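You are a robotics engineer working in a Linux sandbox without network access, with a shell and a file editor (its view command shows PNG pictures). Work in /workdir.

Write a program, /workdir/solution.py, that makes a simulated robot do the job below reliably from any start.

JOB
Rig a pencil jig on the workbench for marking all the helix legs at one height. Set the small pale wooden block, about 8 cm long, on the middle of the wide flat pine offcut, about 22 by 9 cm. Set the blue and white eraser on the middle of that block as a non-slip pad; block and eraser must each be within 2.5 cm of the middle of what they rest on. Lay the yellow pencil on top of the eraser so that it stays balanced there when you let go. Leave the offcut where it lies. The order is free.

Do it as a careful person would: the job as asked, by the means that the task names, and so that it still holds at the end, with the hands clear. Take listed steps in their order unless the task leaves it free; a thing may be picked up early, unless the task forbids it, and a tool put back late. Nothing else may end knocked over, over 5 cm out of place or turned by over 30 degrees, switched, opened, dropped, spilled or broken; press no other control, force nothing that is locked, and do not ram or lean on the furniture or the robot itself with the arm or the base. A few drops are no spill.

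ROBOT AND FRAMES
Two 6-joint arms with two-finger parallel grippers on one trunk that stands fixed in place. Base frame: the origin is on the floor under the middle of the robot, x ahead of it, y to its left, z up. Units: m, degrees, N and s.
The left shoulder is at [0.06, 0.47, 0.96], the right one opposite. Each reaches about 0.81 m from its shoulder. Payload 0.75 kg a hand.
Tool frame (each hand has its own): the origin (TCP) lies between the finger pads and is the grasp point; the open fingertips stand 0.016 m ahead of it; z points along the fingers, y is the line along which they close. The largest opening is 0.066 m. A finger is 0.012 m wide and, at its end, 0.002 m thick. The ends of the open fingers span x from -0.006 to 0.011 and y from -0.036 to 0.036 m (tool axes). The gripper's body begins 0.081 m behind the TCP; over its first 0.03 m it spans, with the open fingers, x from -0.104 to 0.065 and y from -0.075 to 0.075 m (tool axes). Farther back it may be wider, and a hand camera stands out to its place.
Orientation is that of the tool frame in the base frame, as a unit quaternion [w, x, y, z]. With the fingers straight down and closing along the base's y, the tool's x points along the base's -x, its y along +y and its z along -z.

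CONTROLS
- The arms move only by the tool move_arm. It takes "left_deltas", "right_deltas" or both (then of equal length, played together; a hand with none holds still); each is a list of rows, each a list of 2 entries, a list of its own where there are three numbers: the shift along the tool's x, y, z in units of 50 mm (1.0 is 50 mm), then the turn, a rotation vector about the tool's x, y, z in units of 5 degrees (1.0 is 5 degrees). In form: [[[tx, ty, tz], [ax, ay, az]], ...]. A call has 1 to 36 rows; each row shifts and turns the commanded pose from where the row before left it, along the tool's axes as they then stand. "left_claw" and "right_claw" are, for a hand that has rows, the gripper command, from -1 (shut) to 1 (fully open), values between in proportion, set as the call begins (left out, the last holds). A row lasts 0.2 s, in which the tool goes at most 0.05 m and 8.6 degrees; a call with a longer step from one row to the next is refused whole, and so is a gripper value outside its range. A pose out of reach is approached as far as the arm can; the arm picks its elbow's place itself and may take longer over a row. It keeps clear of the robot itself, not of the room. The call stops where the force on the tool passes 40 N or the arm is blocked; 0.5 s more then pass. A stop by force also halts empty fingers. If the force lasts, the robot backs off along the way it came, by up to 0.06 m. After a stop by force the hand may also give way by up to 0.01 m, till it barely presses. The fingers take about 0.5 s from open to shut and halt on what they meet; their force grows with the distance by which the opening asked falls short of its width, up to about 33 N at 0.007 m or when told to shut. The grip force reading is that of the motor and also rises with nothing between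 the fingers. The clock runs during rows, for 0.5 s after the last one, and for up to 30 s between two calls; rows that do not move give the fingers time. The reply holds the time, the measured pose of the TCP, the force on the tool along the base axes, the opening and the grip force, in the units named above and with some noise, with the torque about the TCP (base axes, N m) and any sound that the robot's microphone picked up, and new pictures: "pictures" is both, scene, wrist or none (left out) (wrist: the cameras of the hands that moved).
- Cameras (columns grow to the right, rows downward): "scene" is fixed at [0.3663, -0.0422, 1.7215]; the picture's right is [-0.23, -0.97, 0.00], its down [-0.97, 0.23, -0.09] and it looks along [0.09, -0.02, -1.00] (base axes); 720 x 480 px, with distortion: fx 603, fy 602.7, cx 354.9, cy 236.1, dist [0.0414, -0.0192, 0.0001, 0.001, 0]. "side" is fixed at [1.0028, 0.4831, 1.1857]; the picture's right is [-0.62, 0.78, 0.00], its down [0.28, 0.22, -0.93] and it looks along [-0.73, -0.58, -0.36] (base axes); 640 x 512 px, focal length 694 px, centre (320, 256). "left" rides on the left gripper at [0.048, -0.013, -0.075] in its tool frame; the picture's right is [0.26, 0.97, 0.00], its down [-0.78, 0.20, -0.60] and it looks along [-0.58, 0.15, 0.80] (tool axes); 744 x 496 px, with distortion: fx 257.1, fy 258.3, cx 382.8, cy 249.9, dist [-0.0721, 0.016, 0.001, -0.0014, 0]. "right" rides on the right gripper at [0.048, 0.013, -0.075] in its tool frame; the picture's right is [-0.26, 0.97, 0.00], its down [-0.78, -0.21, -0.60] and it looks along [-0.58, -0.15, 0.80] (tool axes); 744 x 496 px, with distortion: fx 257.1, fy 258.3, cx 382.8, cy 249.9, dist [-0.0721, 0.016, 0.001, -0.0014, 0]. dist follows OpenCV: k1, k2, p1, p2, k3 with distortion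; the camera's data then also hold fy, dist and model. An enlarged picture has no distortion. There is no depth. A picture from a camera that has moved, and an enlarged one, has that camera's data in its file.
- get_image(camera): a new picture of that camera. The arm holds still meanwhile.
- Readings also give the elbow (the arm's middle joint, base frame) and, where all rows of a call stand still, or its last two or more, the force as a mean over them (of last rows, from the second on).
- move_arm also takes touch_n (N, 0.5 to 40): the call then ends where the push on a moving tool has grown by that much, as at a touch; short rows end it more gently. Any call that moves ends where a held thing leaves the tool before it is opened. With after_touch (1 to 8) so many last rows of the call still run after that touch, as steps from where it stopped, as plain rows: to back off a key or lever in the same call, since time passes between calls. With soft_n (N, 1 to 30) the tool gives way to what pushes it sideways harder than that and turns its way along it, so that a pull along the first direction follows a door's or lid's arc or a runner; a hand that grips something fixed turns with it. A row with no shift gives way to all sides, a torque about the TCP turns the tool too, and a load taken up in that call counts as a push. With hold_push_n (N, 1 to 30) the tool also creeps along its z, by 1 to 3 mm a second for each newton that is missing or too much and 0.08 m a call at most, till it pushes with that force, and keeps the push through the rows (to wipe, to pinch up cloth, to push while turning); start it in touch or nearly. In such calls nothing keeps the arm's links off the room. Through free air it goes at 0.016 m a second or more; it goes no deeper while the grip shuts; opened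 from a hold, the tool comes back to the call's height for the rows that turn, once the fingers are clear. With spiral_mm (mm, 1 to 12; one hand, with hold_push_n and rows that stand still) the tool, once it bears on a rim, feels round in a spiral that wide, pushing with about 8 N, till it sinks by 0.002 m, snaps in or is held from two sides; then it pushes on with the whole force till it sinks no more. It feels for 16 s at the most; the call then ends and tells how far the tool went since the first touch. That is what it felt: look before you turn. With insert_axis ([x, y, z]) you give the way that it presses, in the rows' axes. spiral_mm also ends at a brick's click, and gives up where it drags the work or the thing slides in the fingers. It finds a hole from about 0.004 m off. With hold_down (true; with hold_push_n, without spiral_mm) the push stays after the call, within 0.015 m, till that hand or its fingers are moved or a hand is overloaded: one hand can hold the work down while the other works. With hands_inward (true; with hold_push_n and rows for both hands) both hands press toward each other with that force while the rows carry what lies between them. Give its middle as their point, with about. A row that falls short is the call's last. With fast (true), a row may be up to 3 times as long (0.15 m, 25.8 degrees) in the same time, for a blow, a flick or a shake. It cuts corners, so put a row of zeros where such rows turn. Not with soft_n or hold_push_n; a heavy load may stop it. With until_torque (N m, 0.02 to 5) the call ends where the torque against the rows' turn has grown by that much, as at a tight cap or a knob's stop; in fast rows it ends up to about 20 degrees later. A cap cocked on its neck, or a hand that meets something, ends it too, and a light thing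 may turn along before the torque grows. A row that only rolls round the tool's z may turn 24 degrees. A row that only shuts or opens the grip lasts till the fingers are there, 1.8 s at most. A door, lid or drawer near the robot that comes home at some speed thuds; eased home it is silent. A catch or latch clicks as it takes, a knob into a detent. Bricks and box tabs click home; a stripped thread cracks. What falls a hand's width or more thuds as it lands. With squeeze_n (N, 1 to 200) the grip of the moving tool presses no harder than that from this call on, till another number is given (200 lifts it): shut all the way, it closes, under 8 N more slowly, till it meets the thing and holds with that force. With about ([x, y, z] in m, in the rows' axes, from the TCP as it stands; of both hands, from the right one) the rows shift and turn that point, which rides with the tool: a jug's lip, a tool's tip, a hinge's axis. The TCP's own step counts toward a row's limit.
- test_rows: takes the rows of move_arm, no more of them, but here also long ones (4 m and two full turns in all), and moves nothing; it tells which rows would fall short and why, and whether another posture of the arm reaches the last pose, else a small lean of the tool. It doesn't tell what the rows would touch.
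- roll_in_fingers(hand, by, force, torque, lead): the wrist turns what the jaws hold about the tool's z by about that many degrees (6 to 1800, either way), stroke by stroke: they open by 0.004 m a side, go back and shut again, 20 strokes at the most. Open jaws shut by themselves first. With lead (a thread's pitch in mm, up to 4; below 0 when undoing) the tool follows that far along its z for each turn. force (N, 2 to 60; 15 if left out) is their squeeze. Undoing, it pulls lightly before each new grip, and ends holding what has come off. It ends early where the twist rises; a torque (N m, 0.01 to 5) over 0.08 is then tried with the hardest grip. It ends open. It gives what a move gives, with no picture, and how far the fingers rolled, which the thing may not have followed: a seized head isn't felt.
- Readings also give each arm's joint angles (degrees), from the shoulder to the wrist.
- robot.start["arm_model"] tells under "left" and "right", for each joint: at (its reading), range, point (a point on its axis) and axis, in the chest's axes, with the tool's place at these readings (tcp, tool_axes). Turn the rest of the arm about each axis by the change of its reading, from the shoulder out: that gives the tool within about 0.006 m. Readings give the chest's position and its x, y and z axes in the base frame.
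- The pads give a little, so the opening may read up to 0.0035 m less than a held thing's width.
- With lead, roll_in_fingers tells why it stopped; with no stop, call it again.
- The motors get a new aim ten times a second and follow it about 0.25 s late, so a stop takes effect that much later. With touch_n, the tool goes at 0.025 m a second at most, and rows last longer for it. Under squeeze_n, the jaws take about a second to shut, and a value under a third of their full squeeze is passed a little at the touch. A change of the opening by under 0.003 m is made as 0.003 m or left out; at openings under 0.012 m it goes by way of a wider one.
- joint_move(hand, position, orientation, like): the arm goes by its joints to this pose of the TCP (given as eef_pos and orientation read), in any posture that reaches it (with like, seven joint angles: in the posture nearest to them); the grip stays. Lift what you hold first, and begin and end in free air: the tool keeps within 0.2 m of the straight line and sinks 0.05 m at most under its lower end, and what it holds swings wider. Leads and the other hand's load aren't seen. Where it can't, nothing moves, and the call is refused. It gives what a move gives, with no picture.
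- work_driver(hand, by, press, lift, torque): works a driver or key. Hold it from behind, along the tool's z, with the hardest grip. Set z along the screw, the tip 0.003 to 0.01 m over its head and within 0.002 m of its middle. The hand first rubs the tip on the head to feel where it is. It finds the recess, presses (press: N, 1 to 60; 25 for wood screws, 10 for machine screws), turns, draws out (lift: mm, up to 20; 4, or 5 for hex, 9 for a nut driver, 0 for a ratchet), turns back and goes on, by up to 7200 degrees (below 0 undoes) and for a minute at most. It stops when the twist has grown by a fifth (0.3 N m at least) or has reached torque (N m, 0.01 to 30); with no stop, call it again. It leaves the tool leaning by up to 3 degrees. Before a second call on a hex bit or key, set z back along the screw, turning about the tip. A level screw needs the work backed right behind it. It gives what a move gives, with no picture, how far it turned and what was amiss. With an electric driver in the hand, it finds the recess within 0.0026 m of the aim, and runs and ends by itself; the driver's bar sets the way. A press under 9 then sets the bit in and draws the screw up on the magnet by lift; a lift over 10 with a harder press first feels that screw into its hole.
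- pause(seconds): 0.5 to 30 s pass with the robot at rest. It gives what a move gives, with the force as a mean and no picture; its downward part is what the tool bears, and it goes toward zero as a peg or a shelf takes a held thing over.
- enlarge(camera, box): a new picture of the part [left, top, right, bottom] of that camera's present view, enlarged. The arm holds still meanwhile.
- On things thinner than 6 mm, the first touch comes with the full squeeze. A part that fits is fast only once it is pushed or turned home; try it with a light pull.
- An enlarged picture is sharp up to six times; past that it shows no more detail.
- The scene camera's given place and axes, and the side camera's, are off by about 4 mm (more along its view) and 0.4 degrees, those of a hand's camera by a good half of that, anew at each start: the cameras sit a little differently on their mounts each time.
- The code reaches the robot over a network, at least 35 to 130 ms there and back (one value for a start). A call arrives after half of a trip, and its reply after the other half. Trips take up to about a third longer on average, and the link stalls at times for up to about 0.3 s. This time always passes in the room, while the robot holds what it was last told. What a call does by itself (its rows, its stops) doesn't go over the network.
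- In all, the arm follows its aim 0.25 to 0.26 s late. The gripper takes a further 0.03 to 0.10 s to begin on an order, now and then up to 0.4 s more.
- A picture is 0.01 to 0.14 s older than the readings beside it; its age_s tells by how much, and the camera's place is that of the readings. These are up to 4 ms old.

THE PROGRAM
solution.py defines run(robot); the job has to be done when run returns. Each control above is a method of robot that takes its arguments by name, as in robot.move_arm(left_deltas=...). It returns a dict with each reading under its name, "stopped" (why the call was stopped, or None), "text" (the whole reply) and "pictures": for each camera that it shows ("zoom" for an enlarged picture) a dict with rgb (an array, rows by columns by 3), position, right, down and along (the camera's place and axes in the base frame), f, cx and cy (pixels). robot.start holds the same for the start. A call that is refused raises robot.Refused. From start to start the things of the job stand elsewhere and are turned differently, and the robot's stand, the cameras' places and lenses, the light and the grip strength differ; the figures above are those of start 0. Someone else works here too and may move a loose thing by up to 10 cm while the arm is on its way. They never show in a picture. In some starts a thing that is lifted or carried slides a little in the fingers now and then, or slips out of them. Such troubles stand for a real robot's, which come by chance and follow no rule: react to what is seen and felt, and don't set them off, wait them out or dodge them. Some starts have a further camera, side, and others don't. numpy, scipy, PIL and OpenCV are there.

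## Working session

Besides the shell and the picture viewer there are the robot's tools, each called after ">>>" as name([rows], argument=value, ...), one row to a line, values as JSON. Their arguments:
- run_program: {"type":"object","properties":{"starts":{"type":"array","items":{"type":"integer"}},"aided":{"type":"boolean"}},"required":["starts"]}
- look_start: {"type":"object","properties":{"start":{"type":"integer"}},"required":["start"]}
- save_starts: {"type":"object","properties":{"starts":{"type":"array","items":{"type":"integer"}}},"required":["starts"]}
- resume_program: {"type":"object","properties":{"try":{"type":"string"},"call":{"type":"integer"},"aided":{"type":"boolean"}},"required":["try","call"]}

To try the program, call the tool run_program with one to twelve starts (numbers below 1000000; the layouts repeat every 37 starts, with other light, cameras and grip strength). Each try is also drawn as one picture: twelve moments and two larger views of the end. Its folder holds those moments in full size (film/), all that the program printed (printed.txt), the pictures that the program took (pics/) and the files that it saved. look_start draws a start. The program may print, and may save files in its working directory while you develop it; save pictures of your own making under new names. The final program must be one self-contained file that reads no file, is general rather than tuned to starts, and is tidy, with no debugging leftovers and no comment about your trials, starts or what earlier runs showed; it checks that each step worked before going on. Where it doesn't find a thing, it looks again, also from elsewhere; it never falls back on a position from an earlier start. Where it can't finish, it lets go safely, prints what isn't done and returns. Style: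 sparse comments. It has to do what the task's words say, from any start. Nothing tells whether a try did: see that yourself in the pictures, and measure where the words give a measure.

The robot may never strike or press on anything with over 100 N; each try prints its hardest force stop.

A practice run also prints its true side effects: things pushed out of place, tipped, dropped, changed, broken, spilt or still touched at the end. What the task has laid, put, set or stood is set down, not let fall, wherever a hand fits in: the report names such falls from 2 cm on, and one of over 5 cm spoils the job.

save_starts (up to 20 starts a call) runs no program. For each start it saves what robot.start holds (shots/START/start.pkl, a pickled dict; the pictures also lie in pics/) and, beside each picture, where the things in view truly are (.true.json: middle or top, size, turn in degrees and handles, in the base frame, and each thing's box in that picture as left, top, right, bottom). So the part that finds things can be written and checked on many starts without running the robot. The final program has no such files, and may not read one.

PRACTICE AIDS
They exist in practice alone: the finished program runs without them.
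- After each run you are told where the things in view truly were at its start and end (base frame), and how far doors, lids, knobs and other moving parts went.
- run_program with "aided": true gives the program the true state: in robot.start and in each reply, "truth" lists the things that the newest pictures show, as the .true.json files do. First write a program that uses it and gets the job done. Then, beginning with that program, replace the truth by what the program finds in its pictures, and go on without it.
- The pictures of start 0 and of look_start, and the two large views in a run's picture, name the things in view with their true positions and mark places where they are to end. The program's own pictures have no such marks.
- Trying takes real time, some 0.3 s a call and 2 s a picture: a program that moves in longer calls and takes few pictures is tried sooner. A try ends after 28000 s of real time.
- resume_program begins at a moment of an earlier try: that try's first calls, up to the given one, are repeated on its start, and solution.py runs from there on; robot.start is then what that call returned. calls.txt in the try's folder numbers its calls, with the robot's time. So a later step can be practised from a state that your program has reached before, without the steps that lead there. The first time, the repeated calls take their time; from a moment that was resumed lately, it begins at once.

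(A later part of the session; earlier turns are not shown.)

```bash
cd /workdir; cat src/20_survey.py src/30_arm.py
```

```text
# ---------------------------------------------------------------- finding the things

CELL = 0.002
SEEN = 0.3


def overhead(view, image, z, outside=0.0):
    """The picture laid out on a level plane, rows along x and columns along y."""
    return view.sample(image, view.project(plane_grid(CELL, z)), outside)


def cell_position(cells, z):
    cells = np.asarray(cells, float)
    return np.concatenate([cells * CELL + WORK_AREA[::2], np.full_like(cells[..., :1], z)], -1)


def patches(mask, z, bridge):
    """Middle, yaw, length and width of each patch of an overhead mask, largest first."""
    count, labels = cv2.connectedComponents(View.grown(mask, bridge).astype(np.uint8))
    found = [np.argwhere(mask & (labels == label)) for label in range(1, count)]
    for cells in sorted(found, key=len, reverse=True)[:6]:
        if len(cells) >= 20:
            middle, sides, yaw = cv2.minAreaRect(cells.astype(np.float32))
            yield cell_position(middle, z), yaw + 90 * (sides[1] > sides[0]), max(sides) * CELL, min(sides) * CELL


def pencil_guesses(view):
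    size = np.array(SIZES["pencil"])
    z = BENCH_Z + size[2] / 2
    for middle, yaw, length, width in patches(overhead(view, view.yellow, z) > 0.4, z, 4):
        if 0.06 < length < 0.2 and width < 0.02:
            missing = max(YELLOW_LENGTH - length, 0.0) / 2
            for shift in (0.0,) if missing < 0.006 else (0.0, -missing, missing):
                yield Thing("pencil", middle + shift * turn_z(yaw)[:, 0], yaw, size)


def eraser_guesses(view):
    flat = np.array(SIZES["eraser"])
    z = BENCH_Z + flat[2]
    for middle, yaw, length, width in patches(overhead(view, view.sleeve, z) > 0.4, z, 5):
        if 0.02 < length < 0.065 and width < 0.045:
            for size in (flat, flat[[0, 2, 1]]):
                for turned in yaw + np.array([0, 180] if length > 1.4 * width else [0, 90, 180, 270]):
                    yield Thing("eraser", middle - SLEEVE_SHIFT * turn_z(turned)[:, 0] - size[2] / 2 * UP, turned, size)


def wood_guesses(view, name, offcut, least):
    """The likeliest place for a pale top face of this thing's size that isn't part of something larger."""
    size = np.array(SIZES[name])
    z = BENCH_Z + size[2]
    colour = cv2.GaussianBlur(overhead(view, np.clip(view.colour[..., :2], -0.9, 0.9), z, -0.9), (0, 0), 1.2)
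    unseen = ~view.inside(view.project(plane_grid(CELL, z)))
    covered = View.grown(unseen | (overhead(view, view.hidden, z) > 0.1), 1)
    pale = (colour[..., 1] > 0.035) & (colour[..., 0] > -0.6) & ~covered
    foreign = pale & ~View.grown(covered, 2) | unseen
    filled = np.where(covered & ~unseen, 0.8, pale).astype(np.float32)
    if offcut:
        own = overhead(view, view.silhouette(offcut, 0.0), z) > 0.5
        foreign &= ~View.grown(own, 2)
        covered |= View.grown(own, 2) & View.grown(~own, 3)
    maps = np.dstack([*np.gradient(colour * 4, axis=(0, 1)), colour[..., 1], covered, filled, foreign]).astype(np.float32)
    centres = 2 * np.argwhere(cv2.blur(filled, (int(0.7 * size[1] / CELL),) * 2)[::2, ::2] > 0.7)
    if not len(centres):
        return

    def read(offsets):
        cells = centres + np.round(offsets[..., None, :2] / CELL).astype(int)
        return np.moveaxis(maps[np.clip(cells[..., 0], 0, len(maps) - 1), np.clip(cells[..., 1], 0, maps.shape[1] - 1)], -1, 0)

    outward = np.array([[1.0, 0, 0], [0, 1, 0], [-1, 0, 0], [0, -1, 0]])
    rim = (outward[:, None] + np.linspace(-0.8, 0.8, 6)[:, None] * np.roll(outward, 1, axis=0)[:, None]) * size / 2
    yaws, scores = np.linspace(0, 180, int(size[0] / 0.0036), endpoint=False), []
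    for yaw in yaws:
        points, normals = rim @ turn_z(yaw).T, (outward @ turn_z(yaw).T)[:, None]
        light_x, blue_x, light_y, blue_y, tint, hidden = read(points)[:6]
        nx, ny = -normals[..., :1], -normals[..., 1:2]
        likeness = edge_likeness(light_x * nx + light_y * ny, blue_x * nx + blue_y * ny, tint, PALE)
        sides = np.where(hidden, 0.1, likeness).mean(axis=1)
        inside, beyond = read(0.6 * points[:, ::2])[6].mean(axis=(0, 1)), read(points[:, 1:5] + 0.012 * normals)[7].mean(axis=1)
        scores.append((sides.mean(axis=0) + 0.5 * sides.min(axis=0)) * inside * (1 - 0.8 * beyond.max(axis=0)))
    turn, index = np.unravel_index(np.argmax(scores), np.shape(scores))
    log("  guess", name, round(float(np.max(scores)), 2))
    if np.max(scores) > least:
        yield Thing(name, cell_position(centres[index], z) - size[2] / 2 * UP, yaws[turn], size)


def rested(thing, eye, others):
    """A thing whose top face is seen, slid along the line of sight till the others or the bench bear it."""
    def on_level(z):
        top = np.r_[thing.centre[:2], thing.top]
        return top + (eye - top) * (z + thing.size[2] - top[2]) / (eye[2] - top[2]) - thing.size[2] / 2 * UP

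    for other in sorted(others, key=lambda other: -other.top):
        if other.name != "pencil" and other.distance(on_level(other.top), 2) < 0:
            return replace(thing, centre=on_level(other.top), pitch=0.0, rests_on=other.name)
    return replace(thing, centre=on_level(BENCH_Z), pitch=0.0, rests_on="bench")


def propped(thing, others):
    """The thing with one end raised, where it lies across the edge of something higher."""
    along = np.linspace(-0.5, 0.5, 41) * thing.size[0]
    line = thing.world(np.outer(along, [1, 0, 0]))
    floor = np.full(len(line), thing.foot)
    for other in others:
        if other.name != "pencil":
            floor = np.where(other.distance(line, 2) < -0.002, np.maximum(floor, other.top), floor)
    if floor.max() < thing.foot + 0.005:
        return thing
    slopes = np.linspace(-0.8, 0.8, 161)
    heights = (floor - np.outer(slopes, along)).max(axis=1)
    lowest = heights.argmin()
    return replace(thing, centre=thing.centre + (heights[lowest] - thing.foot) * UP,
                   pitch=np.degrees(np.arctan(slopes[lowest])), rests_on="an edge")


def sleeve_match(view, eraser):
    """How well the blue near an eraser agrees with where its sleeve would be, from 0 to 1."""
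    sleeve = view.silhouette(sleeve_of(eraser), -0.0005) & ~view.hidden
    blue = (view.blue > 0.3) & (view.red < -0.13) & view.silhouette(eraser, 0.015) & view.grown(view.sleeve, 2) & ~view.hidden
    return (sleeve & blue).sum() / max((sleeve | blue).sum(), 1)


def best_fit(view, guesses, below, expected=None):
    """The best fitting guess, set down on what lies below it; None if none is good enough."""
    best, found = -np.inf, None
    for guess in [*guesses, *filter(None, [expected])]:
        fit = Fit(view, [rested(guess, view.position, below)], doubts([(0.003, 0.0, 4.0)])).solve(tries=150)
        merit = fit.quality() + (0.06 if guess is expected else 0.0)
        if guess.name == "eraser":
            merit += sleeve_match(view, fit.thing()) - 0.1 * guess.on_its_side
        ends = view.project(fit.thing().world(np.outer([-0.4, 0.4], [guess.size[0], 0, 0])))
        if fit.quality() > SEEN and merit > best and view.inside(ends).all():
            best, found = merit, propped(rested(fit.thing(), view.position, below), below)
    log("  find", found and found.name, round(best, 2))
    return found


def view_without(picture, *things):
    view = View(picture)
    for thing in filter(None, things):
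        view.hide(view.silhouette(thing, 0.0005), 1)
    return view


def find_all(picture, known, expected, least=0.45):
    """The known things, completed by those that this picture shows."""
    things = dict(known)

    def find(name, view, guesses, supports):
        below = [supports[other] for other in list(SIZES)[:list(SIZES).index(name)] if supports.get(other)]
        hint = expected.get(name) if name in ("offcut", "eraser") else None
        return known.get(name) or best_fit(view, guesses, below, hint)

    whole = View(picture)
    pencil = find("pencil", whole, pencil_guesses(whole), expected | known)
    under_pencil = view_without(picture, pencil)
    wood = view_without(picture, pencil, find("eraser", under_pencil, eraser_guesses(whole), expected | known))
    things["offcut"] = find("offcut", wood, wood_guesses(wood, "offcut", None, least), things)

    # A block on the offcut hardly shows from above, so the hand camera's word stands unless it shows elsewhere.
    stacked = expected.get("block")
    if not (stacked and things["offcut"] and things["offcut"].distance(stacked.centre, 2) < 0):
        stacked = None
    things["block"] = find("block", wood, wood_guesses(wood, "block", things["offcut"], 0.9 if stacked else least), things) or stacked
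    things["eraser"] = find("eraser", under_pencil, eraser_guesses(whole), things)
    things["pencil"] = find("pencil", whole, pencil_guesses(whole), things)
    return {name: thing for name, thing in things.items() if thing}


def front_edge(view):
    """The first overhead row that lies on the bench: the last one where the brightness rises all along y."""
    near = plane_grid(CELL, BENCH_Z)[:95]
    pixels = view.project(near)
    light = view.sample(view.light, pixels[:, view.inside(pixels).all(axis=0) & (np.abs(near[0, :, 1]) < 0.33)])
    return np.flatnonzero(np.median(light[3:] - light[:-3], axis=1) > 0.1).max(initial=0) + 1


def room_map(view, things):
    """A function that tells how far points are from the bench's edge and from clutter on it."""
    light, blue, red = (overhead(view, image, BENCH_Z, -9.0) for image in (view.light, view.blue, view.red))
    bare = (light > -0.8) & (np.abs(blue) < 0.12) & (np.abs(red) < 0.09)
    for thing in things.values():
        bare |= overhead(view, view.silhouette(thing, 0.004), BENCH_Z) > 0.5
    bare = ~View.grown(~View.grown(bare, 3), 3)
    bare[:front_edge(view)] = False
    room = cv2.distanceTransform(bare.astype(np.uint8), cv2.DIST_L2, 5) * CELL
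    return lambda points: View.sample(room, (points[..., :2] - WORK_AREA[::2])[..., ::-1] / CELL)

# ---------------------------------------------------------------- arms

UPPER_ARM, FOREARM, HAND = 0.3059, 0.300, 0.1997
SHOULDERS = {"left": np.array([0.06, 0.47, 0.96]), "right": np.array([0.06, -0.47, 0.96])}
TOOL_IN_WRIST = np.array([[0.0, 0.0, 1.0], [0.0, 1.0, 0.0], [-1.0, 0.0, 0.0]])
OPEN, CREEP, MOST_REACH = 0.066, 0.002, 0.587


def tool_axes(heading, tilt):
    """Fingers closing level, leaning from straight down by tilt toward heading."""
    h, t = np.broadcast_arrays(np.radians(heading), np.radians(tilt))
    x = np.stack([-np.cos(t) * np.cos(h), -np.cos(t) * np.sin(h), -np.sin(t)], -1)
    y = np.stack([-np.sin(h), np.cos(h), 0 * h], -1)
    return np.stack([x, y, np.cross(x, y)], -1)


def joints(side, position, axes):
    """Joint angles (degrees) for a tool pose, and the wrist's distance from the shoulder."""
    wrist = position - HAND * axes[..., 2] - SHOULDERS[side]
    reach = np.linalg.norm(wrist, axis=-1)
    swing = np.arctan2(wrist[..., 1], wrist[..., 0])
    bend = np.arccos(np.clip((reach ** 2 - UPPER_ARM ** 2 - FOREARM ** 2) / (2 * UPPER_ARM * FOREARM), -1, 1))
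    dip = -np.arcsin(wrist[..., 2] / reach) - np.arctan2(FOREARM * np.sin(bend), UPPER_ARM + FOREARM * np.cos(bend))
    forearm = tool_axes(np.degrees(swing), 90 - np.degrees(dip + bend)) @ TOOL_IN_WRIST.T
    m = np.swapaxes(forearm, -1, -2) @ axes @ TOOL_IN_WRIST.T
    roll = np.arctan2(m[..., 1, 0], -m[..., 2, 0])
    pitch = np.arccos(np.clip(m[..., 0, 0], -1, 1))
    spin = np.arctan2(m[..., 0, 1], m[..., 0, 2])
    return np.degrees(np.stack([swing, dip, bend, roll, pitch, spin], -1)), reach


def tool_pose(side, q):
    upper = Rotation.from_euler("ZY", q[:2], degrees=True).as_matrix()
    forearm = Rotation.from_euler("ZY", [q[0], q[1] + q[2]], degrees=True).as_matrix()
    axes = forearm @ Rotation.from_euler("XYX", q[3:], degrees=True).as_matrix() @ TOOL_IN_WRIST
    return SHOULDERS[side] + UPPER_ARM * upper[:, 0] + FOREARM * forearm[:, 0] + HAND * axes[:, 2], axes


def heading_of(axes):
    return np.degrees(np.arctan2(-axes[0, 1], axes[1, 1]))


class Arm:
    """Drives one arm so that its readings, not just its aim, arrive at a pose.

    A joint's aim has to lead it by its sag, which is learnt on the way, plus or minus its friction.
    """

    def __init__(self, robot, side):
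        self.robot, self.side = robot, side
        self.read(robot.start)
        self.aim = (self.position, self.axes)
        self.sag = np.array([0.0, -0.7, 0.0, 0.0, 0.0, 0.0])
        self.holding = None

    def read(self, reply):
        self.reply = reply
        self.position = np.array(reply[self.side + "_eef_pos"], float)
        self.axes = Rotation.from_quat(np.roll(reply[self.side + "_orientation"], -1)).as_matrix()
        self.width = reply[self.side + "_grip_width"]
        self.q = joints(self.side, self.position, self.axes)[0]

    def lag(self):
        return joints(self.side, *self.aim)[0] - self.q

    def friction(self):
        span = np.linalg.norm((self.position - SHOULDERS[self.side])[:2])
        return np.array([0.16, 0.3 + 1.5 * span, 0.4, 0.15, 0.17, 0.12])

    def send(self, poses, rest=1, **options):
        """Moves the aim through these poses; False if the arm was stopped."""
        aims = [self.aim]
        for position, axes in poses + [(poses or aims)[-1]] * rest:
            shift, turn = position - aims[-1][0], Rotation.from_matrix(axes @ aims[-1][1].T).as_rotvec()
            count = int(max(np.linalg.norm(shift) / 0.048, np.degrees(np.linalg.norm(turn)) / 8.2)) + 1
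            for _ in range(count):
                aims.append((aims[-1][0] + shift / count, Rotation.from_rotvec(turn / count).as_matrix() @ aims[-1][1]))
        for first in range(0, len(aims) - 1, 36):
            part = aims[first:first + 37]
            rows = [[(axes.T @ (to - position) / 0.05).tolist(),
                     (Rotation.from_matrix(axes.T @ turned).as_rotvec(degrees=True) / 5).tolist()]
                    for (position, axes), (to, turned) in zip(part, part[1:])]
            self.read(self.robot.move_arm(**{self.side + "_deltas": rows}, **options))
            self.aim = part[-1]
            if self.reply["stopped"]:
                self.aim = tool_pose(self.side, self.q + self.sag)
                return False
        return True

    def line(self, position, axes, step):
        """Joint angles along a way that keeps the wrist within reach and a held thing level."""
        start, end = heading_of(self.axes), heading_of(axes)
        lean = turn_z(-start) @ self.axes
        change = Rotation.from_matrix(lean.T @ turn_z(-end) @ axes).as_rotvec()
        s = np.linspace(0, 1, 200)[:, None]
        frames = (Rotation.from_euler("z", start + s * (end - start), degrees=True)
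                  * Rotation.from_matrix(lean) * Rotation.from_rotvec(s * change)).as_matrix()
        points = self.position + s * (position - self.position)
        fingers = frames[:, :2, 2]
        points[:, :2] += HAND * (fingers - fingers[0] - s * (fingers[-1] - fingers[0]))
        q = joints(self.side, points, frames)[0]
        effort = np.maximum(np.linalg.norm(np.diff(points, axis=0), axis=1) / step,
                            np.abs(np.diff(q, axis=0)).max(axis=1) / 6)
        effort = np.maximum(effort, (abs(end - start) + np.degrees(np.linalg.norm(change))) / 199 / 5)
        done = np.r_[0, np.cumsum(effort)]
        marks = np.linspace(0, done[-1], int(done[-1]) + 2)[1:]
        return q[np.minimum(np.searchsorted(done, marks), 199)]

    def course(self, position, axes, step):
        """Aims along the way to a pose."""
        before, lead, poses = self.q, self.lag(), []
        for q in self.line(position, axes, step):
            wanted = self.sag + np.sign(q - before) * self.friction()
            lead = lead + (wanted - lead) * np.clip(np.abs(q - before) / 0.1, 0, 1)
            poses.append(tool_pose(self.side, q + lead))
            before = q
        return poses

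    def within_reach(self, position, axes):
        inward = (SHOULDERS[self.side] - position + HAND * axes[:, 2]) * [1, 1, 0]
        excess = max(joints(self.side, position, axes)[1] - MOST_REACH, 0.0)
        return position + excess * inward / np.linalg.norm(inward)

    def go(self, position, axes, step=0.025, tolerance=0.012):
        position = self.within_reach(position, axes)
        target, reach = joints(self.side, position, axes)
        closing_in = step <= 0.01 and position[2] < self.position[2]
        for _ in range(4):
            free = self.send(self.course(position, axes, step))
            self.check_hold()
            log("  go", self.side, "err", ((self.position - position) * 1000).round(1), "reach %.3f" % reach, "lag", self.lag().round(2), "sag", self.sag.round(2), self.reply[self.side + "_wrist_force"], self.width)
            if closing_in and self.position[2] > position[2] + 0.014:
                raise Retry(f"the {self.side} hand met something on its way down")
            if free and reach > 0.38:
                self.sag = np.clip(self.sag + 0.6 * (target - self.q), self.lag() - self.friction(), self.lag() + self.friction())
            if free and np.linalg.norm(position - self.position) < tolerance:
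                return
            step = min(step, 0.01)
        raise Retry(f"the {self.side} arm doesn't get to its place")

    def grip(self, width, **options):
        self.send([], rest=5, **{self.side + "_claw": float(np.clip(2 * width / OPEN - 1, -1, 1))}, **options)

    def check_hold(self):
        if self.holding and self.width < 0.4 * min(SIZES[self.holding][1:]):
            name, self.holding = self.holding, None
            raise Retry(f"the {name} isn't in the fingers")

    def lower(self, position, axes):
        """Creeps down toward position. Gives the height at which something bore the hand up, if any."""
        heights = [self.position[2]]
        for pose in self.course(position, axes, CREEP):
            free = self.send([pose], rest=0)
            self.check_hold()
            heights.append(self.position[2])
            log("  lower", ((self.position - position) * 1000).round(1), self.lag().round(2), self.reply[self.side + "_wrist_force"])
            travel = heights[0] - heights[-1]
            stalled = len(heights) > 3 and travel > 0.003 and heights[-4] - heights[-1] < 0.7 * CREEP
            if stalled or not free or (len(heights) - 1) * CREEP - travel > 0.014:
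                return min(heights[max(-3, -len(heights))], heights[-1] + 0.001)
        return None

    def ease(self, height):
        """Takes the push off what the hand bears on, and goes on till the hand is at this height."""
        q, friction = self.q, self.friction()
        lead = np.clip(self.lag(), self.sag - friction / 2, self.sag + friction / 2)
        lead[1] = self.sag[1] - 0.3 * friction[1]
        for _ in range(20):
            self.send([tool_pose(self.side, q + lead)], rest=0)
            self.check_hold()
            log("  ease %.1f" % ((self.position[2] - height) * 1000), self.lag().round(2), self.reply[self.side + "_wrist_force"])
            if self.position[2] > height - 0.0004:
                return
            lead[1] -= 0.13
```

```bash
cd /workdir; cat src/40_plan.py; cat dev/build.py dev/debug_tail.py
```

```text
# ---------------------------------------------------------------- planning

TILTS = np.arange(10.0, 53.0, 3.0)
HEADINGS = np.arange(-135.0, 136.0, 7.5)
HOVER = 0.04
SKEW = {"block": 25.0, "eraser": 30.0, "pencil": 35.0}
RELAY_COST = 6.0
FINGERTIP = np.array([0.011, 0.0, 0.016])
Grasp = namedtuple("Grasp", "side heading tilt depth opening")


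def grasp_offset(heading, tilt, tip_height, name):
    """From the middle of a thing's underside to the TCP, with the fingertips tip_height above it."""
    h, t = np.broadcast_arrays(np.radians(heading), np.radians(tilt))
    rise = tip_height + 0.016 * np.cos(t) + 0.011 * np.sin(t)
    contact = min(SIZES[name][2] / 2, 0.012) + tip_height
    back = np.minimum((rise - contact) * np.tan(t), 0.016 * np.sin(t) - 0.0025 * np.cos(t))
    return np.stack([-back * np.cos(h), -back * np.sin(h), rise], -1)


def hand_points(opening):
    """Points on the outside of the fingers and the gripper's body, in the tool frame."""
    points = []
    for sign in (-1, 1):
        for back in (0.0, 0.012, 0.025, 0.04, 0.06, 0.08):
            for x in (-0.006 - 0.15 * back, 0.011 + 0.15 * back):
                for thick in (0.0, 0.003 + 0.4 * back):
                    points.append((x, sign * (opening / 2 + thick), 0.016 - back))
    points += [(x, y, z) for x in (-0.104, -0.04, 0.0, 0.04) for y in np.linspace(-0.075, 0.075, 7) for z in (-0.081,)]
    points += [(x, y, z) for x in (0.04, 0.065) for y in np.linspace(-0.075, 0.075, 7) for z in (-0.081, -0.111)]
    return np.array(points)


def pose_cost(side, position, heading, tilt, opening, obstacles):
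    """How awkward it is to have the hand there; infinite where it can't be done."""
    axes = tool_axes(heading, tilt)
    q, reach = joints(side, position + HOVER / 2 * UP, axes)
    roll, pitch, spin = np.abs(q[..., 3]), q[..., 4], np.abs(q[..., 5])
    cost = (np.maximum(reach - 0.54, 0) / 0.02) ** 2 + (np.maximum(30 - pitch, 0) / 12) ** 2
    cost += (roll / 60) ** 2 + (np.maximum(spin - 90, 0) / 40) ** 2
    cost[(reach > 0.585) | (reach < 0.25) | (roll > 85) | (pitch < 12) | (pitch > 115) | (spin > 150)] = np.inf
    usable = np.isfinite(cost)
    if obstacles and usable.any():
        shape = cost.shape
        points = (np.broadcast_to(position, shape + (3,))[usable][:, None]
                  + hand_points(opening) @ np.swapaxes(np.broadcast_to(axes, shape + (3, 3))[usable], 1, 2))
        gap = np.min([thing.distance(points).min(axis=1) for thing in obstacles], axis=0)
        cost[usable] += np.where(gap < 0.001, np.inf, (np.maximum(0.012 - gap, 0) / 0.004) ** 2)
    return cost


def grips(name):
    """Ways to hold a thing: fingertip height over its underside, opening and cost."""
    return {"block": [(0.010, 0.066, 0.0), (0.017, 0.062, 0.7), (0.024, 0.060, 2.0)],
            "eraser": [(0.002, 0.056, 0.0), (0.002, 0.042, 1.0), (0.002, 0.034, 3.0)],
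            "pencil": [(0.0005, 0.036, 0.0), (0.0005, 0.022, 1.5)]}[name]


def tilt_cost(tilt):
    return ((tilt - 22) / 16) ** 2 + (np.maximum(tilt - 43, 0) / 5) ** 2


def clearance(points, things):
    return min((thing.distance(points, 2).min() for thing in things), default=np.inf)


def sweep_cost(thing, skews, obstacles):
    """The fingers turn a thing that they take askew; it needs room for that."""
    cost = (skews / SKEW[thing.name] * 2.2) ** 2
    for i, skew in enumerate(skews):
        if skew and clearance(replace(thing, yaw=thing.yaw + skew).rim(), obstacles) < 0.003:
            cost[i] += 4
    return cost


class Planner:
    """Chooses arm, lean and heading for moving one thing onto its base, by way of the bench if need be.

    With no base, the thing is only laid aside on the bench.
    """

    def __init__(self, things, name, base, room):
        self.name, self.things, self.room = name, things, room
        self.thing, self.base, self.aside = things[name], things[base or "offcut"], base is None
        self.others = [thing for key, thing in things.items() if key != name]
        self.around = [other for other in self.others if other.top > self.thing.foot + 0.002]
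        self.relays = None

    def stack_cost(self, yaw):
        """How well the things still to come can be laid along a thing that lies at this yaw."""
        if self.name == "pencil":
            return np.zeros_like(yaw)
        heading, tilt = HEADINGS[:, None], TILTS[None]
        spot = self.base.centre * [1, 1, 0] + (BENCH_Z + 0.069) * UP + grasp_offset(heading, tilt, 0.0, "pencil")
        best = np.inf
        for side in SIDES:
            cost = (pose_cost(side, spot, heading, tilt, OPEN, []) + tilt_cost(tilt)).min(axis=1)
            if "pencil" in self.things:
                reach = np.linalg.norm((self.things["pencil"].centre - SHOULDERS[side])[:2])
                cost += RELAY_COST * (reach > 0.69)
            best = np.minimum(best, (cost + self.crossing_cost("pencil", HEADINGS - yaw[:, None])).min(axis=1))
        return np.minimum(best, 30.0) * (1.0 if self.name == "eraser" else 0.6)

    @staticmethod
    def crossing_cost(name, angle):
        return {"block": 0.5, "eraser": 4.0, "pencil": 30.0}[name] * np.abs(np.sin(np.radians(angle))) ** 2.5

    def final_costs(self, side, tilts, tip_height):
        """Cost of setting the thing on its base, by heading and tilt."""
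        heading, tilt = HEADINGS[:, None], tilts[None]
        spot = np.r_[self.base.centre[:2], self.base.top] + grasp_offset(heading, tilt, tip_height, self.name)
        others = [thing for thing in self.others if thing.top > self.base.top + 0.002 and not self.aside]
        return (pose_cost(side, spot, heading, tilt, OPEN, others)
                + (self.crossing_cost(self.name, HEADINGS - self.base.yaw) + self.stack_cost(HEADINGS))[:, None])

    def free_spots(self):
        """Bare places on the bench, as rows of x, y and heading, with a cost for being cramped."""
        x, y, heading = np.meshgrid(np.arange(0.43, 0.68, 0.02), np.arange(-0.3, 0.31, 0.02), HEADINGS[::2])
        spots = np.c_[x.ravel(), y.ravel(), heading.ravel()]
        length, width, _ = SIZES[self.name]
        outline = np.array([(u * length, v * width, 0) for u in np.linspace(-0.5, 0.5, 9) for v in (-0.5, 0.5)])
        points = outline @ np.swapaxes(Rotation.from_euler("z", spots[:, 2:], degrees=True).as_matrix(), 1, 2)
        points += spots[:, None] * [1, 1, 0]
        far_ends = np.maximum(np.abs(outline[:, 0]) - 0.03, 0)
        gap = np.min([thing.distance(points, 2) for thing in self.others], axis=0) + 0.1 * far_ends
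        gap = np.minimum(gap, self.room(points) - 0.008 + 0.4 * far_ends).min(axis=1)
        roomy = gap > 0.018
        return spots[roomy], (np.maximum(0.04 - gap[roomy], 0) / 0.012) ** 2

    def spot_costs(self, side, spots, tilts, tip_height):
        heading, tilt = spots[:, 2:], tilts[None]
        position = (spots * [1, 1, 0] + BENCH_Z * UP)[:, None] + grasp_offset(heading, tilt, tip_height, self.name)
        return pose_cost(side, position, heading, tilt, grips(self.name)[0][1], self.others)

    def relay_spots(self):
        """Free spots, each with the cost of bringing the thing from there to its base."""
        if self.relays is None:
            spots, cramped = self.free_spots()
            tip_height, tilts, onward = grips(self.name)[0][0], TILTS[::2], np.full(len(spots), np.inf)
            for side in SIDES:
                final = self.final_costs(side, tilts, tip_height).min(axis=0) + tilt_cost(tilts)
                good = np.isfinite(final)
                for flip in (0, 180) if good.any() else ():
                    turned = np.c_[spots[:, :2], wrap(spots[:, 2] + flip)]
                    costs = self.spot_costs(side, turned, tilts[good], tip_height) + final[good]
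                    onward = np.minimum(onward, costs.min(axis=1))
            self.relays = spots, np.minimum(onward, 100.0) + cramped + RELAY_COST
        return self.relays

    def destination(self, side, tilt, tip_height):
        """Where to go with the thing in hand: cost, middle of its underside, heading, and whether final."""
        tilts = np.array([tilt])
        final = self.final_costs(side, tilts, tip_height)[:, 0]
        best = (np.inf if self.aside else final.min(), np.r_[self.base.centre[:2], self.base.top], HEADINGS[final.argmin()], True)
        if best[0] > RELAY_COST:
            spots, onward = self.relay_spots()
            keep = onward <= min(best[0], onward.min(initial=np.inf) + 15)
            if not np.isfinite(self.spot_costs(side, spots[keep], tilts, tip_height)).any():
                keep = onward < best[0]
            costs = self.spot_costs(side, spots[keep], tilts, tip_height)[:, 0] + onward[keep]
            if len(costs) and costs.min() < best[0]:
                x, y, heading = spots[keep][costs.argmin()]
                best = (costs.min(), np.array([x, y, BENCH_Z]), heading, False)
        return best

    def grasp(self, failed):
        """The best grasp, unlike those that have failed if there is a choice; None if there is none."""
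        thing = self.thing
        skews = np.linspace(-1, 1, 11) * SKEW[self.name]
        turning = np.tile(sweep_cost(thing, skews, self.around), 2)[:, None]
        heading, tilt = wrap(thing.yaw + np.r_[skews, skews + 180])[:, None], TILTS[None]
        if self.name == "pencil":
            # Leaning fingers touch it with a corner only, which doesn't turn it.
            turning = turning * (1 + (tilt / 22) ** 3)
        options = []
        for side in SIDES:
            tried = sum((old.side == side) * (np.abs(old.tilt - tilt) < 5) for old in failed)
            for tip_height, opening, extra in grips(self.name):
                spot = np.r_[thing.centre[:2], thing.foot] + grasp_offset(heading, tilt, tip_height, self.name)
                costs = pose_cost(side, spot, heading, tilt, opening, self.around)
                costs += turning + tilt_cost(tilt) + extra + 0.3 * tried ** 3
                costs[np.abs(heading[:, 0]) > 150] = np.inf
                options += [(costs[i, j], Grasp(side, heading[i, 0], TILTS[j], tip_height, opening))
                            for j, i in enumerate(costs.argmin(axis=0)) if np.isfinite(costs[i, j])]
        best, onward = (np.inf, None), {}
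        for cost, grasp in sorted(options):
            key = (grasp.side, grasp.tilt)
            if cost < best[0] and key not in onward:
                onward[key] = self.destination(grasp.side, grasp.tilt, grasp.depth)[0]
                best = min(best, (cost + onward[key], grasp), key=lambda option: option[0])
        log("  cost", best[0])
        return best[1]

    def shift_cost(self, shift):
        """How poorly the thing would lie for being taken, once drawn along by this shift."""
        thing, moved = self.thing, replace(self.thing, centre=self.thing.centre + shift)
        least = min(clearance(thing.rim(), self.around), 0.003) - 0.002
        if min(clearance(thing.rim() + part * shift, self.around) for part in (0.25, 0.5, 1.0)) < least:
            return 50.0
        fingers = moved.world(np.array([[0, -1, 0], [0, 1, 0]]) * (thing.size[1] / 2 + 0.01))
        room = min(clearance(fingers, self.around), self.room(moved.rim()).min())
        reach = min(np.linalg.norm((moved.centre - shoulder)[:2]) for shoulder in SHOULDERS.values())
        falls = thing.rests_on in self.things and self.things[thing.rests_on].distance(moved.centre, 2) > -0.005
        return ((max(0.025 - room, 0) / 0.008) ** 2 + (max(reach - 0.55, 0) / 0.05) ** 2
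                + 8 * falls + np.linalg.norm(shift) / 0.03)

    def drag(self):
        """How to draw the thing into the open, or tip it flat, with shut fingers on its top: touch and shift."""
        thing = self.thing
        turns = (90, 270) if thing.on_its_side else range(0, 360, 30)
        shift = min((length * turn_z(thing.yaw + turn)[:, 0] for turn in turns for length in (0.03, 0.06)), key=self.shift_cost)
        heading, tilt = HEADINGS[:, None], TILTS[None]
        spot = thing.centre + thing.size[2] / 2 * UP - tool_axes(heading, tilt) @ FINGERTIP
        shrunk = [replace(other, size=other.size - 0.008) for other in self.around]
        costs = np.array([pose_cost(side, spot, heading, tilt, 0.0, shrunk) + pose_cost(side, spot + shift, heading, tilt, 0.0, [])
                          for side in SIDES]) + tilt_cost(tilt)
        if not np.isfinite(costs.min()):
            raise Retry(f"there is no way to get at the {self.name}")
        side, i, j = np.unravel_index(costs.argmin(), costs.shape)
        return Grasp(SIDES[side], HEADINGS[i], TILTS[j], thing.size[2], 0.0), shift
import glob,sys,re
src=''.join(open(f).read() for f in sorted(glob.glob('/workdir/src/*.py')))
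if sys.argv[1]=='debug': src+=open('/workdir/dev/debug_tail.py').read()
else: src=re.sub(r'(?m)^ +log(_\w+)?\(.*\n','',src)
compile(src,'solution.py','exec')
open('/workdir/solution.py','w').write(src);print(len(src.split('\n')),'lines')

import pickle as _pickle
np.set_printoptions(suppress=True, precision=4, linewidth=220)
_NOW = [0.0, 0]
_TRUTH = {}
_REC = []
def log(*a): print("[%d %.0f]" % (_NOW[1], _NOW[0]), *a)
def _truth(things):
    th = {}
    for t in things or []:
        n = {'pine offcut': 'offcut', 'riser block': 'block', 'eraser': 'eraser', 'pencil': 'pencil'}.get(t['name'])
        if n and not (n == 'pencil' and t['size'][0] < 0.17 and t['centre'][0] > 0.75): th[n] = t
    return th
def log_survey(things):
    out = []
    for n, t in things.items():
        e = ((t.centre - _TRUTH[n]['centre']) * 1000).round().astype(int).tolist() if n in _TRUTH else ''
        out.append(f"{n} {t.centre.round(3)} {t.yaw:.0f} on {t.rests_on} {e}")
    log("SURVEY", " | ".join(out))
def log_look(sight, name):
    f = sight.fit; v = f.values(); arm = sight.arm
    _REC[-1]['fit'] = dict(pixels=f.pixels(f.state[None])[0] if len(f.points) else [], prior=f.pixels(0 * f.state[None])[0] if len(f.points) else [], hidden=np.packbits(f.view.hidden),
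                           things=[vars(t) for t in f.things], mean=f.mean, spread=f.spread, pivot=f.pivot, values=v, name=name, holding=arm.holding)
    held = ''
    if arm.holding in _TRUTH:
        t = _TRUTH[arm.holding]; held = f"held {(turn_z(heading_of(arm.axes)).T @ (np.array(t['centre']) - arm.position) * 1000).round(1)} {np.round(t['size'], 3)}"
    log("LOOK", name, "rot", np.degrees(v[:3]).round(1), "t", (v[3:6] * 1000).round(1), " ".join(f"{t.name[:3]} {f.quality(i):.2f}" for i, t in enumerate(f.things)), held)
def log_truth(robot, arm):
    if 'truth' in robot.start:
        robot.get_image(camera=arm.side)
        if arm.holding in _TRUTH: log("  true before release", arm.holding, _TRUTH[arm.holding]['centre'], _TRUTH[arm.holding]['size'])
def log_slide(fit, pencil, job):
    t = ''
    if 'pencil' in _TRUTH and 'eraser' in _TRUTH: t = (turn_z(pencil.yaw).T @ (np.array(_TRUTH['pencil']['centre']) - _TRUTH['eraser']['centre']) * 1000).round(1)
    _REC[-1]['slide'] = dict(pencil=vars(pencil), true=t)
    log("SLIDE", (pencil.local(fit.thing().centre) * 1000).round(1), "q %.2f" % fit.quality(), "true", t)
def log_forget(things):
    pass
def log_placed(things, name):
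    if name in _TRUTH and 'offcut' in _TRUTH:
        e = (things[name].centre - things['offcut'].centre) - (np.array(_TRUTH[name]['centre']) - _TRUTH['offcut']['centre'])
        log("PLACED", name, "err", (e * 1000).round(1), "yaw %.1f" % wrap(things[name].yaw - _TRUTH[name]['yaw'], 180))
class Recorder:
    def __init__(self, robot):
        self._r = robot; self.start = robot.start; self.Refused = robot.Refused
    def __getattr__(self, name):
        f = getattr(self._r, name)
        def call(**kw):
            r = f(**kw)
            _NOW[:] = r.get('time', _NOW[0]), _NOW[1] + 1
            e = {k: v for k, v in r.items() if k not in ('pictures', 'text')}
            e['pictures'] = {c: {k: v for k, v in p.items() if k != 'rgb'} for c, p in (r.get('pictures') or {}).items()}
            e['call'] = name; e['kw'] = kw
            if e['pictures']: _TRUTH.clear(); _TRUTH.update(_truth(r.get('truth')))
            if r.get('stopped'): log("STOPPED", r['stopped'])
            for line in r.get('text', '').split('\n'):
                if any(w in line.lower() for w in ('sound', 'hear', 'thud', 'microph', 'short')): log("TEXT", line)
            _REC.append(e)
            return r
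        return call
_run = run
_print = print
import sys as _sys
_LOG = []
def print(*a):
    line = " ".join(str(x) for x in a); _LOG.append(line)
    if not line.startswith("[") or any(w in line for w in ("STOPPED", "TEXT")): _print(line)
def run(robot):
    try: _run(Recorder(robot))
    finally:
        _pickle.dump(_REC, open('log.pkl', 'wb')); open('log.txt', 'w').write("\n".join(_LOG) + "\n")
```

```bash
cd /workdir; cat src/50_job.py
```

```text
# ---------------------------------------------------------------- the job

TRAVEL_Z = 0.95
SQUEEZE = 20.0
MOST_MOVES = 16


class Sight:
    """Follows from look to look where the things lie as one arm's readings would have it."""

    def __init__(self, robot, arm, things):
        self.robot, self.arm, self.things = robot, arm, things
        self.covariance = doubts([(0.002, 0.001, 2.5) if thing.rests_on != "an edge" else (0.004, 0.006, 5.0)
                                  for thing in things], camera=(3.5, 0.009))
        self.mean = np.zeros(len(self.covariance))
        self.fit = None

    def take_last(self):
        """The last thing leaves the bench with the hand, which is about to change its posture."""
        self.things, self.mean = self.things[:-1], self.mean[:-4] * 0.7
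        self.covariance = self.covariance[:-4, :-4] + doubts([(0.0, 0.0, 0.0)] * len(self.things), camera=(2.5, 0.006))

    def put_back(self, thing):
        """The thing has been set down at about this place."""
        self.things, self.mean = self.things + [thing], np.r_[self.mean, np.zeros(4)]
        self.covariance = np.pad(self.covariance, (0, 4))
        self.covariance[-4:, -4:] = doubts([(0.005, 0.0005, 5.0)])[6:, 6:]

    def last_in_room(self):
        """The last thing, as it lies among the others."""
        thing = self.things[-1]
        return replace(thing, centre=thing.centre + np.r_[self.mean[-4:-2], 0], yaw=thing.yaw + np.degrees(self.mean[-1]))

    def look(self, name=None, least=0.33, held=None):
        """Takes a picture; raises Retry if it shows that the named thing isn't in its place."""
        view = View(self.robot.get_image(camera=self.arm.side)["pictures"][self.arm.side])
        view.hide_fingers()
        if held and held.name == "pencil":
            view.hide(view.silhouette(replace(held, size=held.size * [0.9, 1, 1]), 0.008) & (view.blue < -0.25), 3)
        elif held:
            view.hide(view.silhouette(held, 0.004), 3)
        covariance = self.covariance + doubts([(0.0007, 0.0003, 0.7)] * len(self.things), camera=(0.6, 0.0015))
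        self.fit = Fit(view, self.things, covariance, self.mean, self.arm.position).solve(tries=2000)
        self.mean, self.covariance = self.fit.values(), self.fit.covariance()
        log_look(self, name)
        if name is None:
            return None
        index = [thing.name for thing in self.things].index(name)
        if self.fit.quality(index) < least:
            raise Retry(f"the {name} isn't where it should be", lost=name)
        return self.fit.thing(index)

    def located_picture(self):
        """A picture with its camera's pose set right by the things that are known."""
        if self.things:
            self.look()
        picture = dict(self.robot.get_image(camera=self.arm.side)["pictures"][self.arm.side])
        turn, pivot = Rotation.from_rotvec(self.mean[:3]).as_matrix(), self.arm.position
        picture["position"] = (picture["position"] - pivot - self.mean[3:6]) @ turn + pivot
        picture.update({axis: picture[axis] @ turn for axis in ("right", "down", "along")})
        return picture


def in_place(thing, base, leeway):
    along, across, _ = np.abs(base.local(thing.centre))
    if thing.rests_on != base.name or thing.on_its_side:
        return False
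    if thing.name == "pencil":
        return along < base.size[0] / 2 - 0.002 and across < base.size[1] / 2 - 0.001
    return np.hypot(along, across) < leeway and across < min(base.size[1] / 2 - 0.003, 0.7 * leeway + 0.01 * (thing.name == "block"))


class Job:
    def __init__(self, robot):
        self.robot = robot
        self.arms = {side: Arm(robot, side) for side in SIDES}
        self.things, self.room, self.overview = {}, None, None
        self.failed = {name: [] for name in SIZES}
        self.placings = dict.fromkeys(SIZES, 0)
        self.way_back = None
        self.vain_searches = 0

    def park(self, arm):
        place = np.array([0.33, np.sign(SHOULDERS[arm.side][1]) * 0.52, 1.0])
        if np.linalg.norm(arm.position - place) > 0.04:
            if arm.position[2] < TRAVEL_Z - 0.02:
                arm.go(np.r_[arm.position[:2], TRAVEL_Z], arm.axes, 0.015, tolerance=0.02)
            arm.go(place, tool_axes(0, 10), 0.04, tolerance=0.03)

    def withdraw(self):
        """Puts back what a hand still holds, and takes both arms out of the scene camera's view."""
        for arm in self.arms.values():
            if arm.holding:
                start, axes, level = self.way_back
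                arm.go(np.r_[arm.position[:2], level], arm.axes, 0.012)
                arm.go(np.r_[start[:2], level], axes)
                arm.go(start + 0.02 * UP, axes, 0.01)
                self.release(arm, start, axes)
        for arm in self.arms.values():
            self.park(arm)

    def close_up(self, centre, radius):
        corners = self.overview.project(centre + radius * np.array([[1, 1, 0], [1, -1, 0], [-1, 1, 0], [-1, -1, 0]]))
        box = np.clip([corners.min(axis=0), corners.max(axis=0)], 0, self.overview.shape[::-1])
        return self.robot.enlarge(camera="scene", box=box.ravel().astype(int).tolist())["pictures"]["zoom"]

    def search(self, things):
        """Looks for missing things with each hand from above the bench."""
        for arm in self.arms.values():
            for y in (0.7, 0.25):
                if len(things) < len(SIZES):
                    arm.go(np.array([0.47, y * SHOULDERS[arm.side][1], 1.0]), tool_axes(0, 10), 0.04, tolerance=0.03)
                    picture = Sight(self.robot, arm, list(things.values())).located_picture()
                    things = find_all(picture, things, self.things, least=0.7)
            self.park(arm)
        return things

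    def survey(self):
        picture = self.robot.get_image(camera="scene")["pictures"]["scene"]
        self.overview, things = View(picture), find_all(picture, {}, self.things)
        on_bench = {name: thing for name, thing in things.items() if thing.rests_on == "bench"}
        if "offcut" in things and len(on_bench) < len(SIZES):
            things |= find_all(self.close_up(things["offcut"].centre + 0.04 * UP, 0.11), on_bench, self.things)
        log_forget(things)
        if len(things) < len(SIZES):
            things = self.search(things)
        log_survey(things)
        if len(things) < len(SIZES):
            self.vain_searches += 1
            raise Retry("can't see the " + " and the ".join(name for name in SIZES if name not in things))
        self.things, self.room = things, room_map(self.overview, things)

    def unfinished(self):
        """Steps still to do. A thing is held to a closer measure while it is easy to set right."""
        steps = []
        for name, base in STEPS:
            loaded = any(thing.rests_on == name for thing in self.things.values())
            leeway = 0.022 if loaded or self.placings[name] > 1 else 0.015
            if not {name, base} <= set(self.things) or not in_place(self.things[name], self.things[base], leeway):
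                steps.append((name, base))
        return steps

    def next_move(self):
        """The thing to move, and its base, or None if it only has to be laid aside for now."""
        name, base = self.unfinished()[0]
        support = self.things[base]
        landing = replace(self.things[name], centre=support.centre, yaw=support.yaw)
        for later in list(SIZES)[list(SIZES).index(name) + 1:]:
            thing = self.things[later]
            if (clearance(thing.rim(), [self.things[name]]) < 0.002
                    or thing.top > support.top - 0.002 and clearance(thing.rim(), [landing]) < 0.02):
                name, base = later, None
        thing = self.things[name]
        return name, None if thing.rests_on == "an edge" or thing.on_its_side else base

    def approach(self, arm, sight, thing, grasp, offset):
        """Brings the hand, look by look, to just above its place on the thing, and gives that pose."""
        def pose(seen):
            heading = grasp.heading + (seen.yaw - thing.yaw if grasp.opening else 0.0)
            return np.r_[seen.centre[:2], seen.foot] + offset(heading), tool_axes(heading, grasp.tilt)

        goal, axes = pose(thing)
        arm.grip(grasp.opening)
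        arm.go(np.r_[goal[:2] - 0.02 * turn_z(grasp.heading)[:2, 0], max(goal[2] + 0.09, TRAVEL_Z - 0.02)], axes, 0.04)
        for height in (0.05, 0.025, 0.01):
            goal, axes = pose(sight.look(thing.name))
            arm.go(goal + height * UP, axes, 0.01 if height > 0.02 else 0.005)
        return pose(sight.look(thing.name))

    def pick(self, arm, sight, thing, grasp):
        goal, axes = self.approach(arm, sight, thing, grasp,
                                   lambda heading: grasp_offset(heading, grasp.tilt, grasp.depth, thing.name))
        tips = thing.centre + np.outer([-0.5, 0.5], axes[:, 1]) * grasp.opening
        floor = thing.rests_on == "bench" or thing.rests_on in self.things and clearance(tips, [self.things[thing.rests_on]]) < -0.003
        if thing.name == "block":
            beyond = 0.0
        else:
            beyond = 0.018 if floor else 0.003 if thing.rests_on == "an edge" else -0.001
        contact = arm.lower(goal - beyond * UP, axes)
        log("  contact", contact and round((contact - goal[2] + grasp.depth) * 1000, 1))
        if contact is not None and contact > goal[2] + 0.008:
            raise Retry(f"the fingers met something above the {thing.name}")
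        if contact is not None and thing.name != "pencil":
            arm.ease(contact + 0.002)
        del self.things[thing.name]
        arm.grip(0.0, squeeze_n=SQUEEZE)
        log("  grip", arm.width, ((arm.position - goal) * 1000).round(1))
        if not -0.005 < arm.width - thing.size[1] < (-0.0002 if thing.name == "pencil" else 0.003):
            arm.grip(grasp.opening)
            raise Retry(f"the fingers didn't shut on the {thing.name}")
        arm.holding = thing.name

    def release(self, arm, goal, axes, highest=np.inf):
        """Sets the held thing down by touch, and opens once the fingertips no longer press on anything."""
        contact = arm.lower(goal - 0.025 * UP, axes)
        log("  contact", contact and round((contact - goal[2]) * 1000, 1))
        if contact is None or not -0.012 < contact - goal[2] < highest:
            raise Retry(f"the {arm.holding} doesn't come to rest where it should")
        arm.ease(contact + 0.0013)
        log("  release", ((arm.position - goal) * 1000).round(1))
        log_truth(self.robot, arm)
        arm.holding = None
        arm.grip(arm.width + 0.017)
        arm.go(arm.position + 0.035 * UP, axes, 0.007)

    def pencil_slide(self, heading, height):
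        """From the eraser's middle to the held pencil's, along the pencil, as the scene camera sees its ends."""
        pencil = Thing("pencil", self.things["eraser"].centre + height * UP, heading, np.array(SIZES["pencil"]))
        view = View(self.close_up(pencil.centre, 0.11))
        view.hide_fingers()
        fit = Fit(view, [pencil], doubts([(0.007, 0.0, 3.0)])).solve(tries=300)
        log_slide(fit, pencil, self)
        slide = pencil.local(fit.thing().centre)[0]
        return pencil.axes[:, 0] * (slide if fit.quality() > SEEN and abs(slide) > 0.004 else 0.0)

    def transfer(self, planner, grasp):
        thing, name, arm = planner.thing, planner.name, self.arms[grasp.side]
        _, spot, heading, final = planner.destination(grasp.side, grasp.tilt, grasp.depth)
        log("PLAN", name, grasp.side, "heading %.0f skew %.0f tilt %.0f" % (grasp.heading, wrap(grasp.heading - thing.yaw, 180), grasp.tilt), grasp.opening, "->", spot, heading, final, "cross %.0f" % wrap(heading - planner.base.yaw, 180))
        base = planner.base.name if final else None
        sight = Sight(self.robot, arm, planner.others + [thing])
        self.pick(arm, sight, thing, grasp)
        sight.take_last()

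        offset, axes = grasp_offset(heading, grasp.tilt, grasp.depth, name), tool_axes(heading, grasp.tilt)
        level = max(max(other.top for other in planner.others) + 0.035, spot[2] + HOVER, thing.foot + 0.03) + offset[2]
        self.way_back = arm.position, arm.axes, level
        arm.go(np.r_[arm.position[:2], level], arm.axes, 0.012)
        arm.go(np.r_[(spot + offset)[:2], level + 0.005], axes)
        for height in (0.025, 0.012):
            now = heading_of(arm.axes)
            middle = arm.position - grasp_offset(now, grasp.tilt, grasp.depth, name) + thing.size[2] / 2 * UP
            seen = sight.look(base, 0.12, Thing(name, middle, now, thing.size))
            goal = (np.r_[seen.centre[:2], seen.top] if final else sight.fit.as_read(spot)) + offset
            if base == "eraser" and height < 0.02:
                goal -= self.pencil_slide(heading, arm.position[2] - goal[2] + 0.01)
            arm.go(goal + height * UP, axes, 0.008 if height > 0.02 else 0.004)
        self.release(arm, goal, axes, 0.015 if final else np.inf)
        self.placings[name] += final

        yaw = heading + 180 * (abs(wrap(thing.yaw - grasp.heading)) > 90)
        sight.put_back(Thing(name, spot + thing.size[2] / 2 * UP, yaw, thing.size, rests_on=base or "bench"))
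        sight.look(name, 0.12)
        self.things[name] = sight.last_in_room()
        log_placed(self.things, name)

    def drag(self, planner):
        touch, shift = planner.drag()
        thing, arm = planner.thing, self.arms[touch.side]
        log("PLAN drag", thing.name, touch, shift)
        goal, axes = self.approach(arm, Sight(self.robot, arm, planner.others + [thing]), thing, touch,
                                   lambda heading: touch.depth * UP - tool_axes(heading, touch.tilt) @ FINGERTIP)
        del self.things[thing.name]
        contact = arm.lower(goal - 0.018 * UP, axes)
        log("  contact", contact and round((contact - goal[2]) * 1000, 1))
        if contact is None:
            raise Retry(f"the fingers didn't meet the {thing.name}")
        arm.send(arm.course(arm.within_reach(arm.position + shift - 0.01 * UP, axes), axes, 0.003))
        log("  dragged", ((arm.position - goal - shift) * 1000).round(1), arm.reply[arm.side + "_wrist_force"])

    def advance(self):
        name, base = self.next_move()
        planner = Planner(self.things, name, base, self.room)
        thing = planner.thing
        grasp = None if thing.on_its_side and thing.rests_on == "bench" else planner.grasp(self.failed[name])
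        if grasp is None:
            self.drag(planner)
        else:
            self.failed[name].append(grasp)
            self.transfer(planner, grasp)
        self.failed[name].clear()

    def let_go(self):
        """Sets down what is still held right where the hand is."""
        for arm in self.arms.values():
            if arm.holding:
                with suppress(Retry, self.robot.Refused):
                    arm.lower(np.r_[arm.position[:2], BENCH_Z - 0.01], arm.axes)
                arm.holding = None
                arm.grip(OPEN)
        with suppress(Retry, self.robot.Refused):
            self.withdraw()

    def run(self):
        for moves in range(MOST_MOVES + 1):
            try:
                self.withdraw()
                self.survey()
                if not self.unfinished():
                    print("The jig is rigged.")
                    return
                if moves < MOST_MOVES:
                    self.advance()
            except (Retry, self.robot.Refused) as trouble:
                print(f"Trouble: {trouble}.")
                self.things.pop(getattr(trouble, "lost", None), None)
                if self.vain_searches > 2:
                    break
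        self.let_go()
        print("Not done, or not seen to be done: " + ", ".join(f"{name} on the {base}" for name, base in self.unfinished() or STEPS) + ".")


def run(robot):
    Job(robot).run()
```

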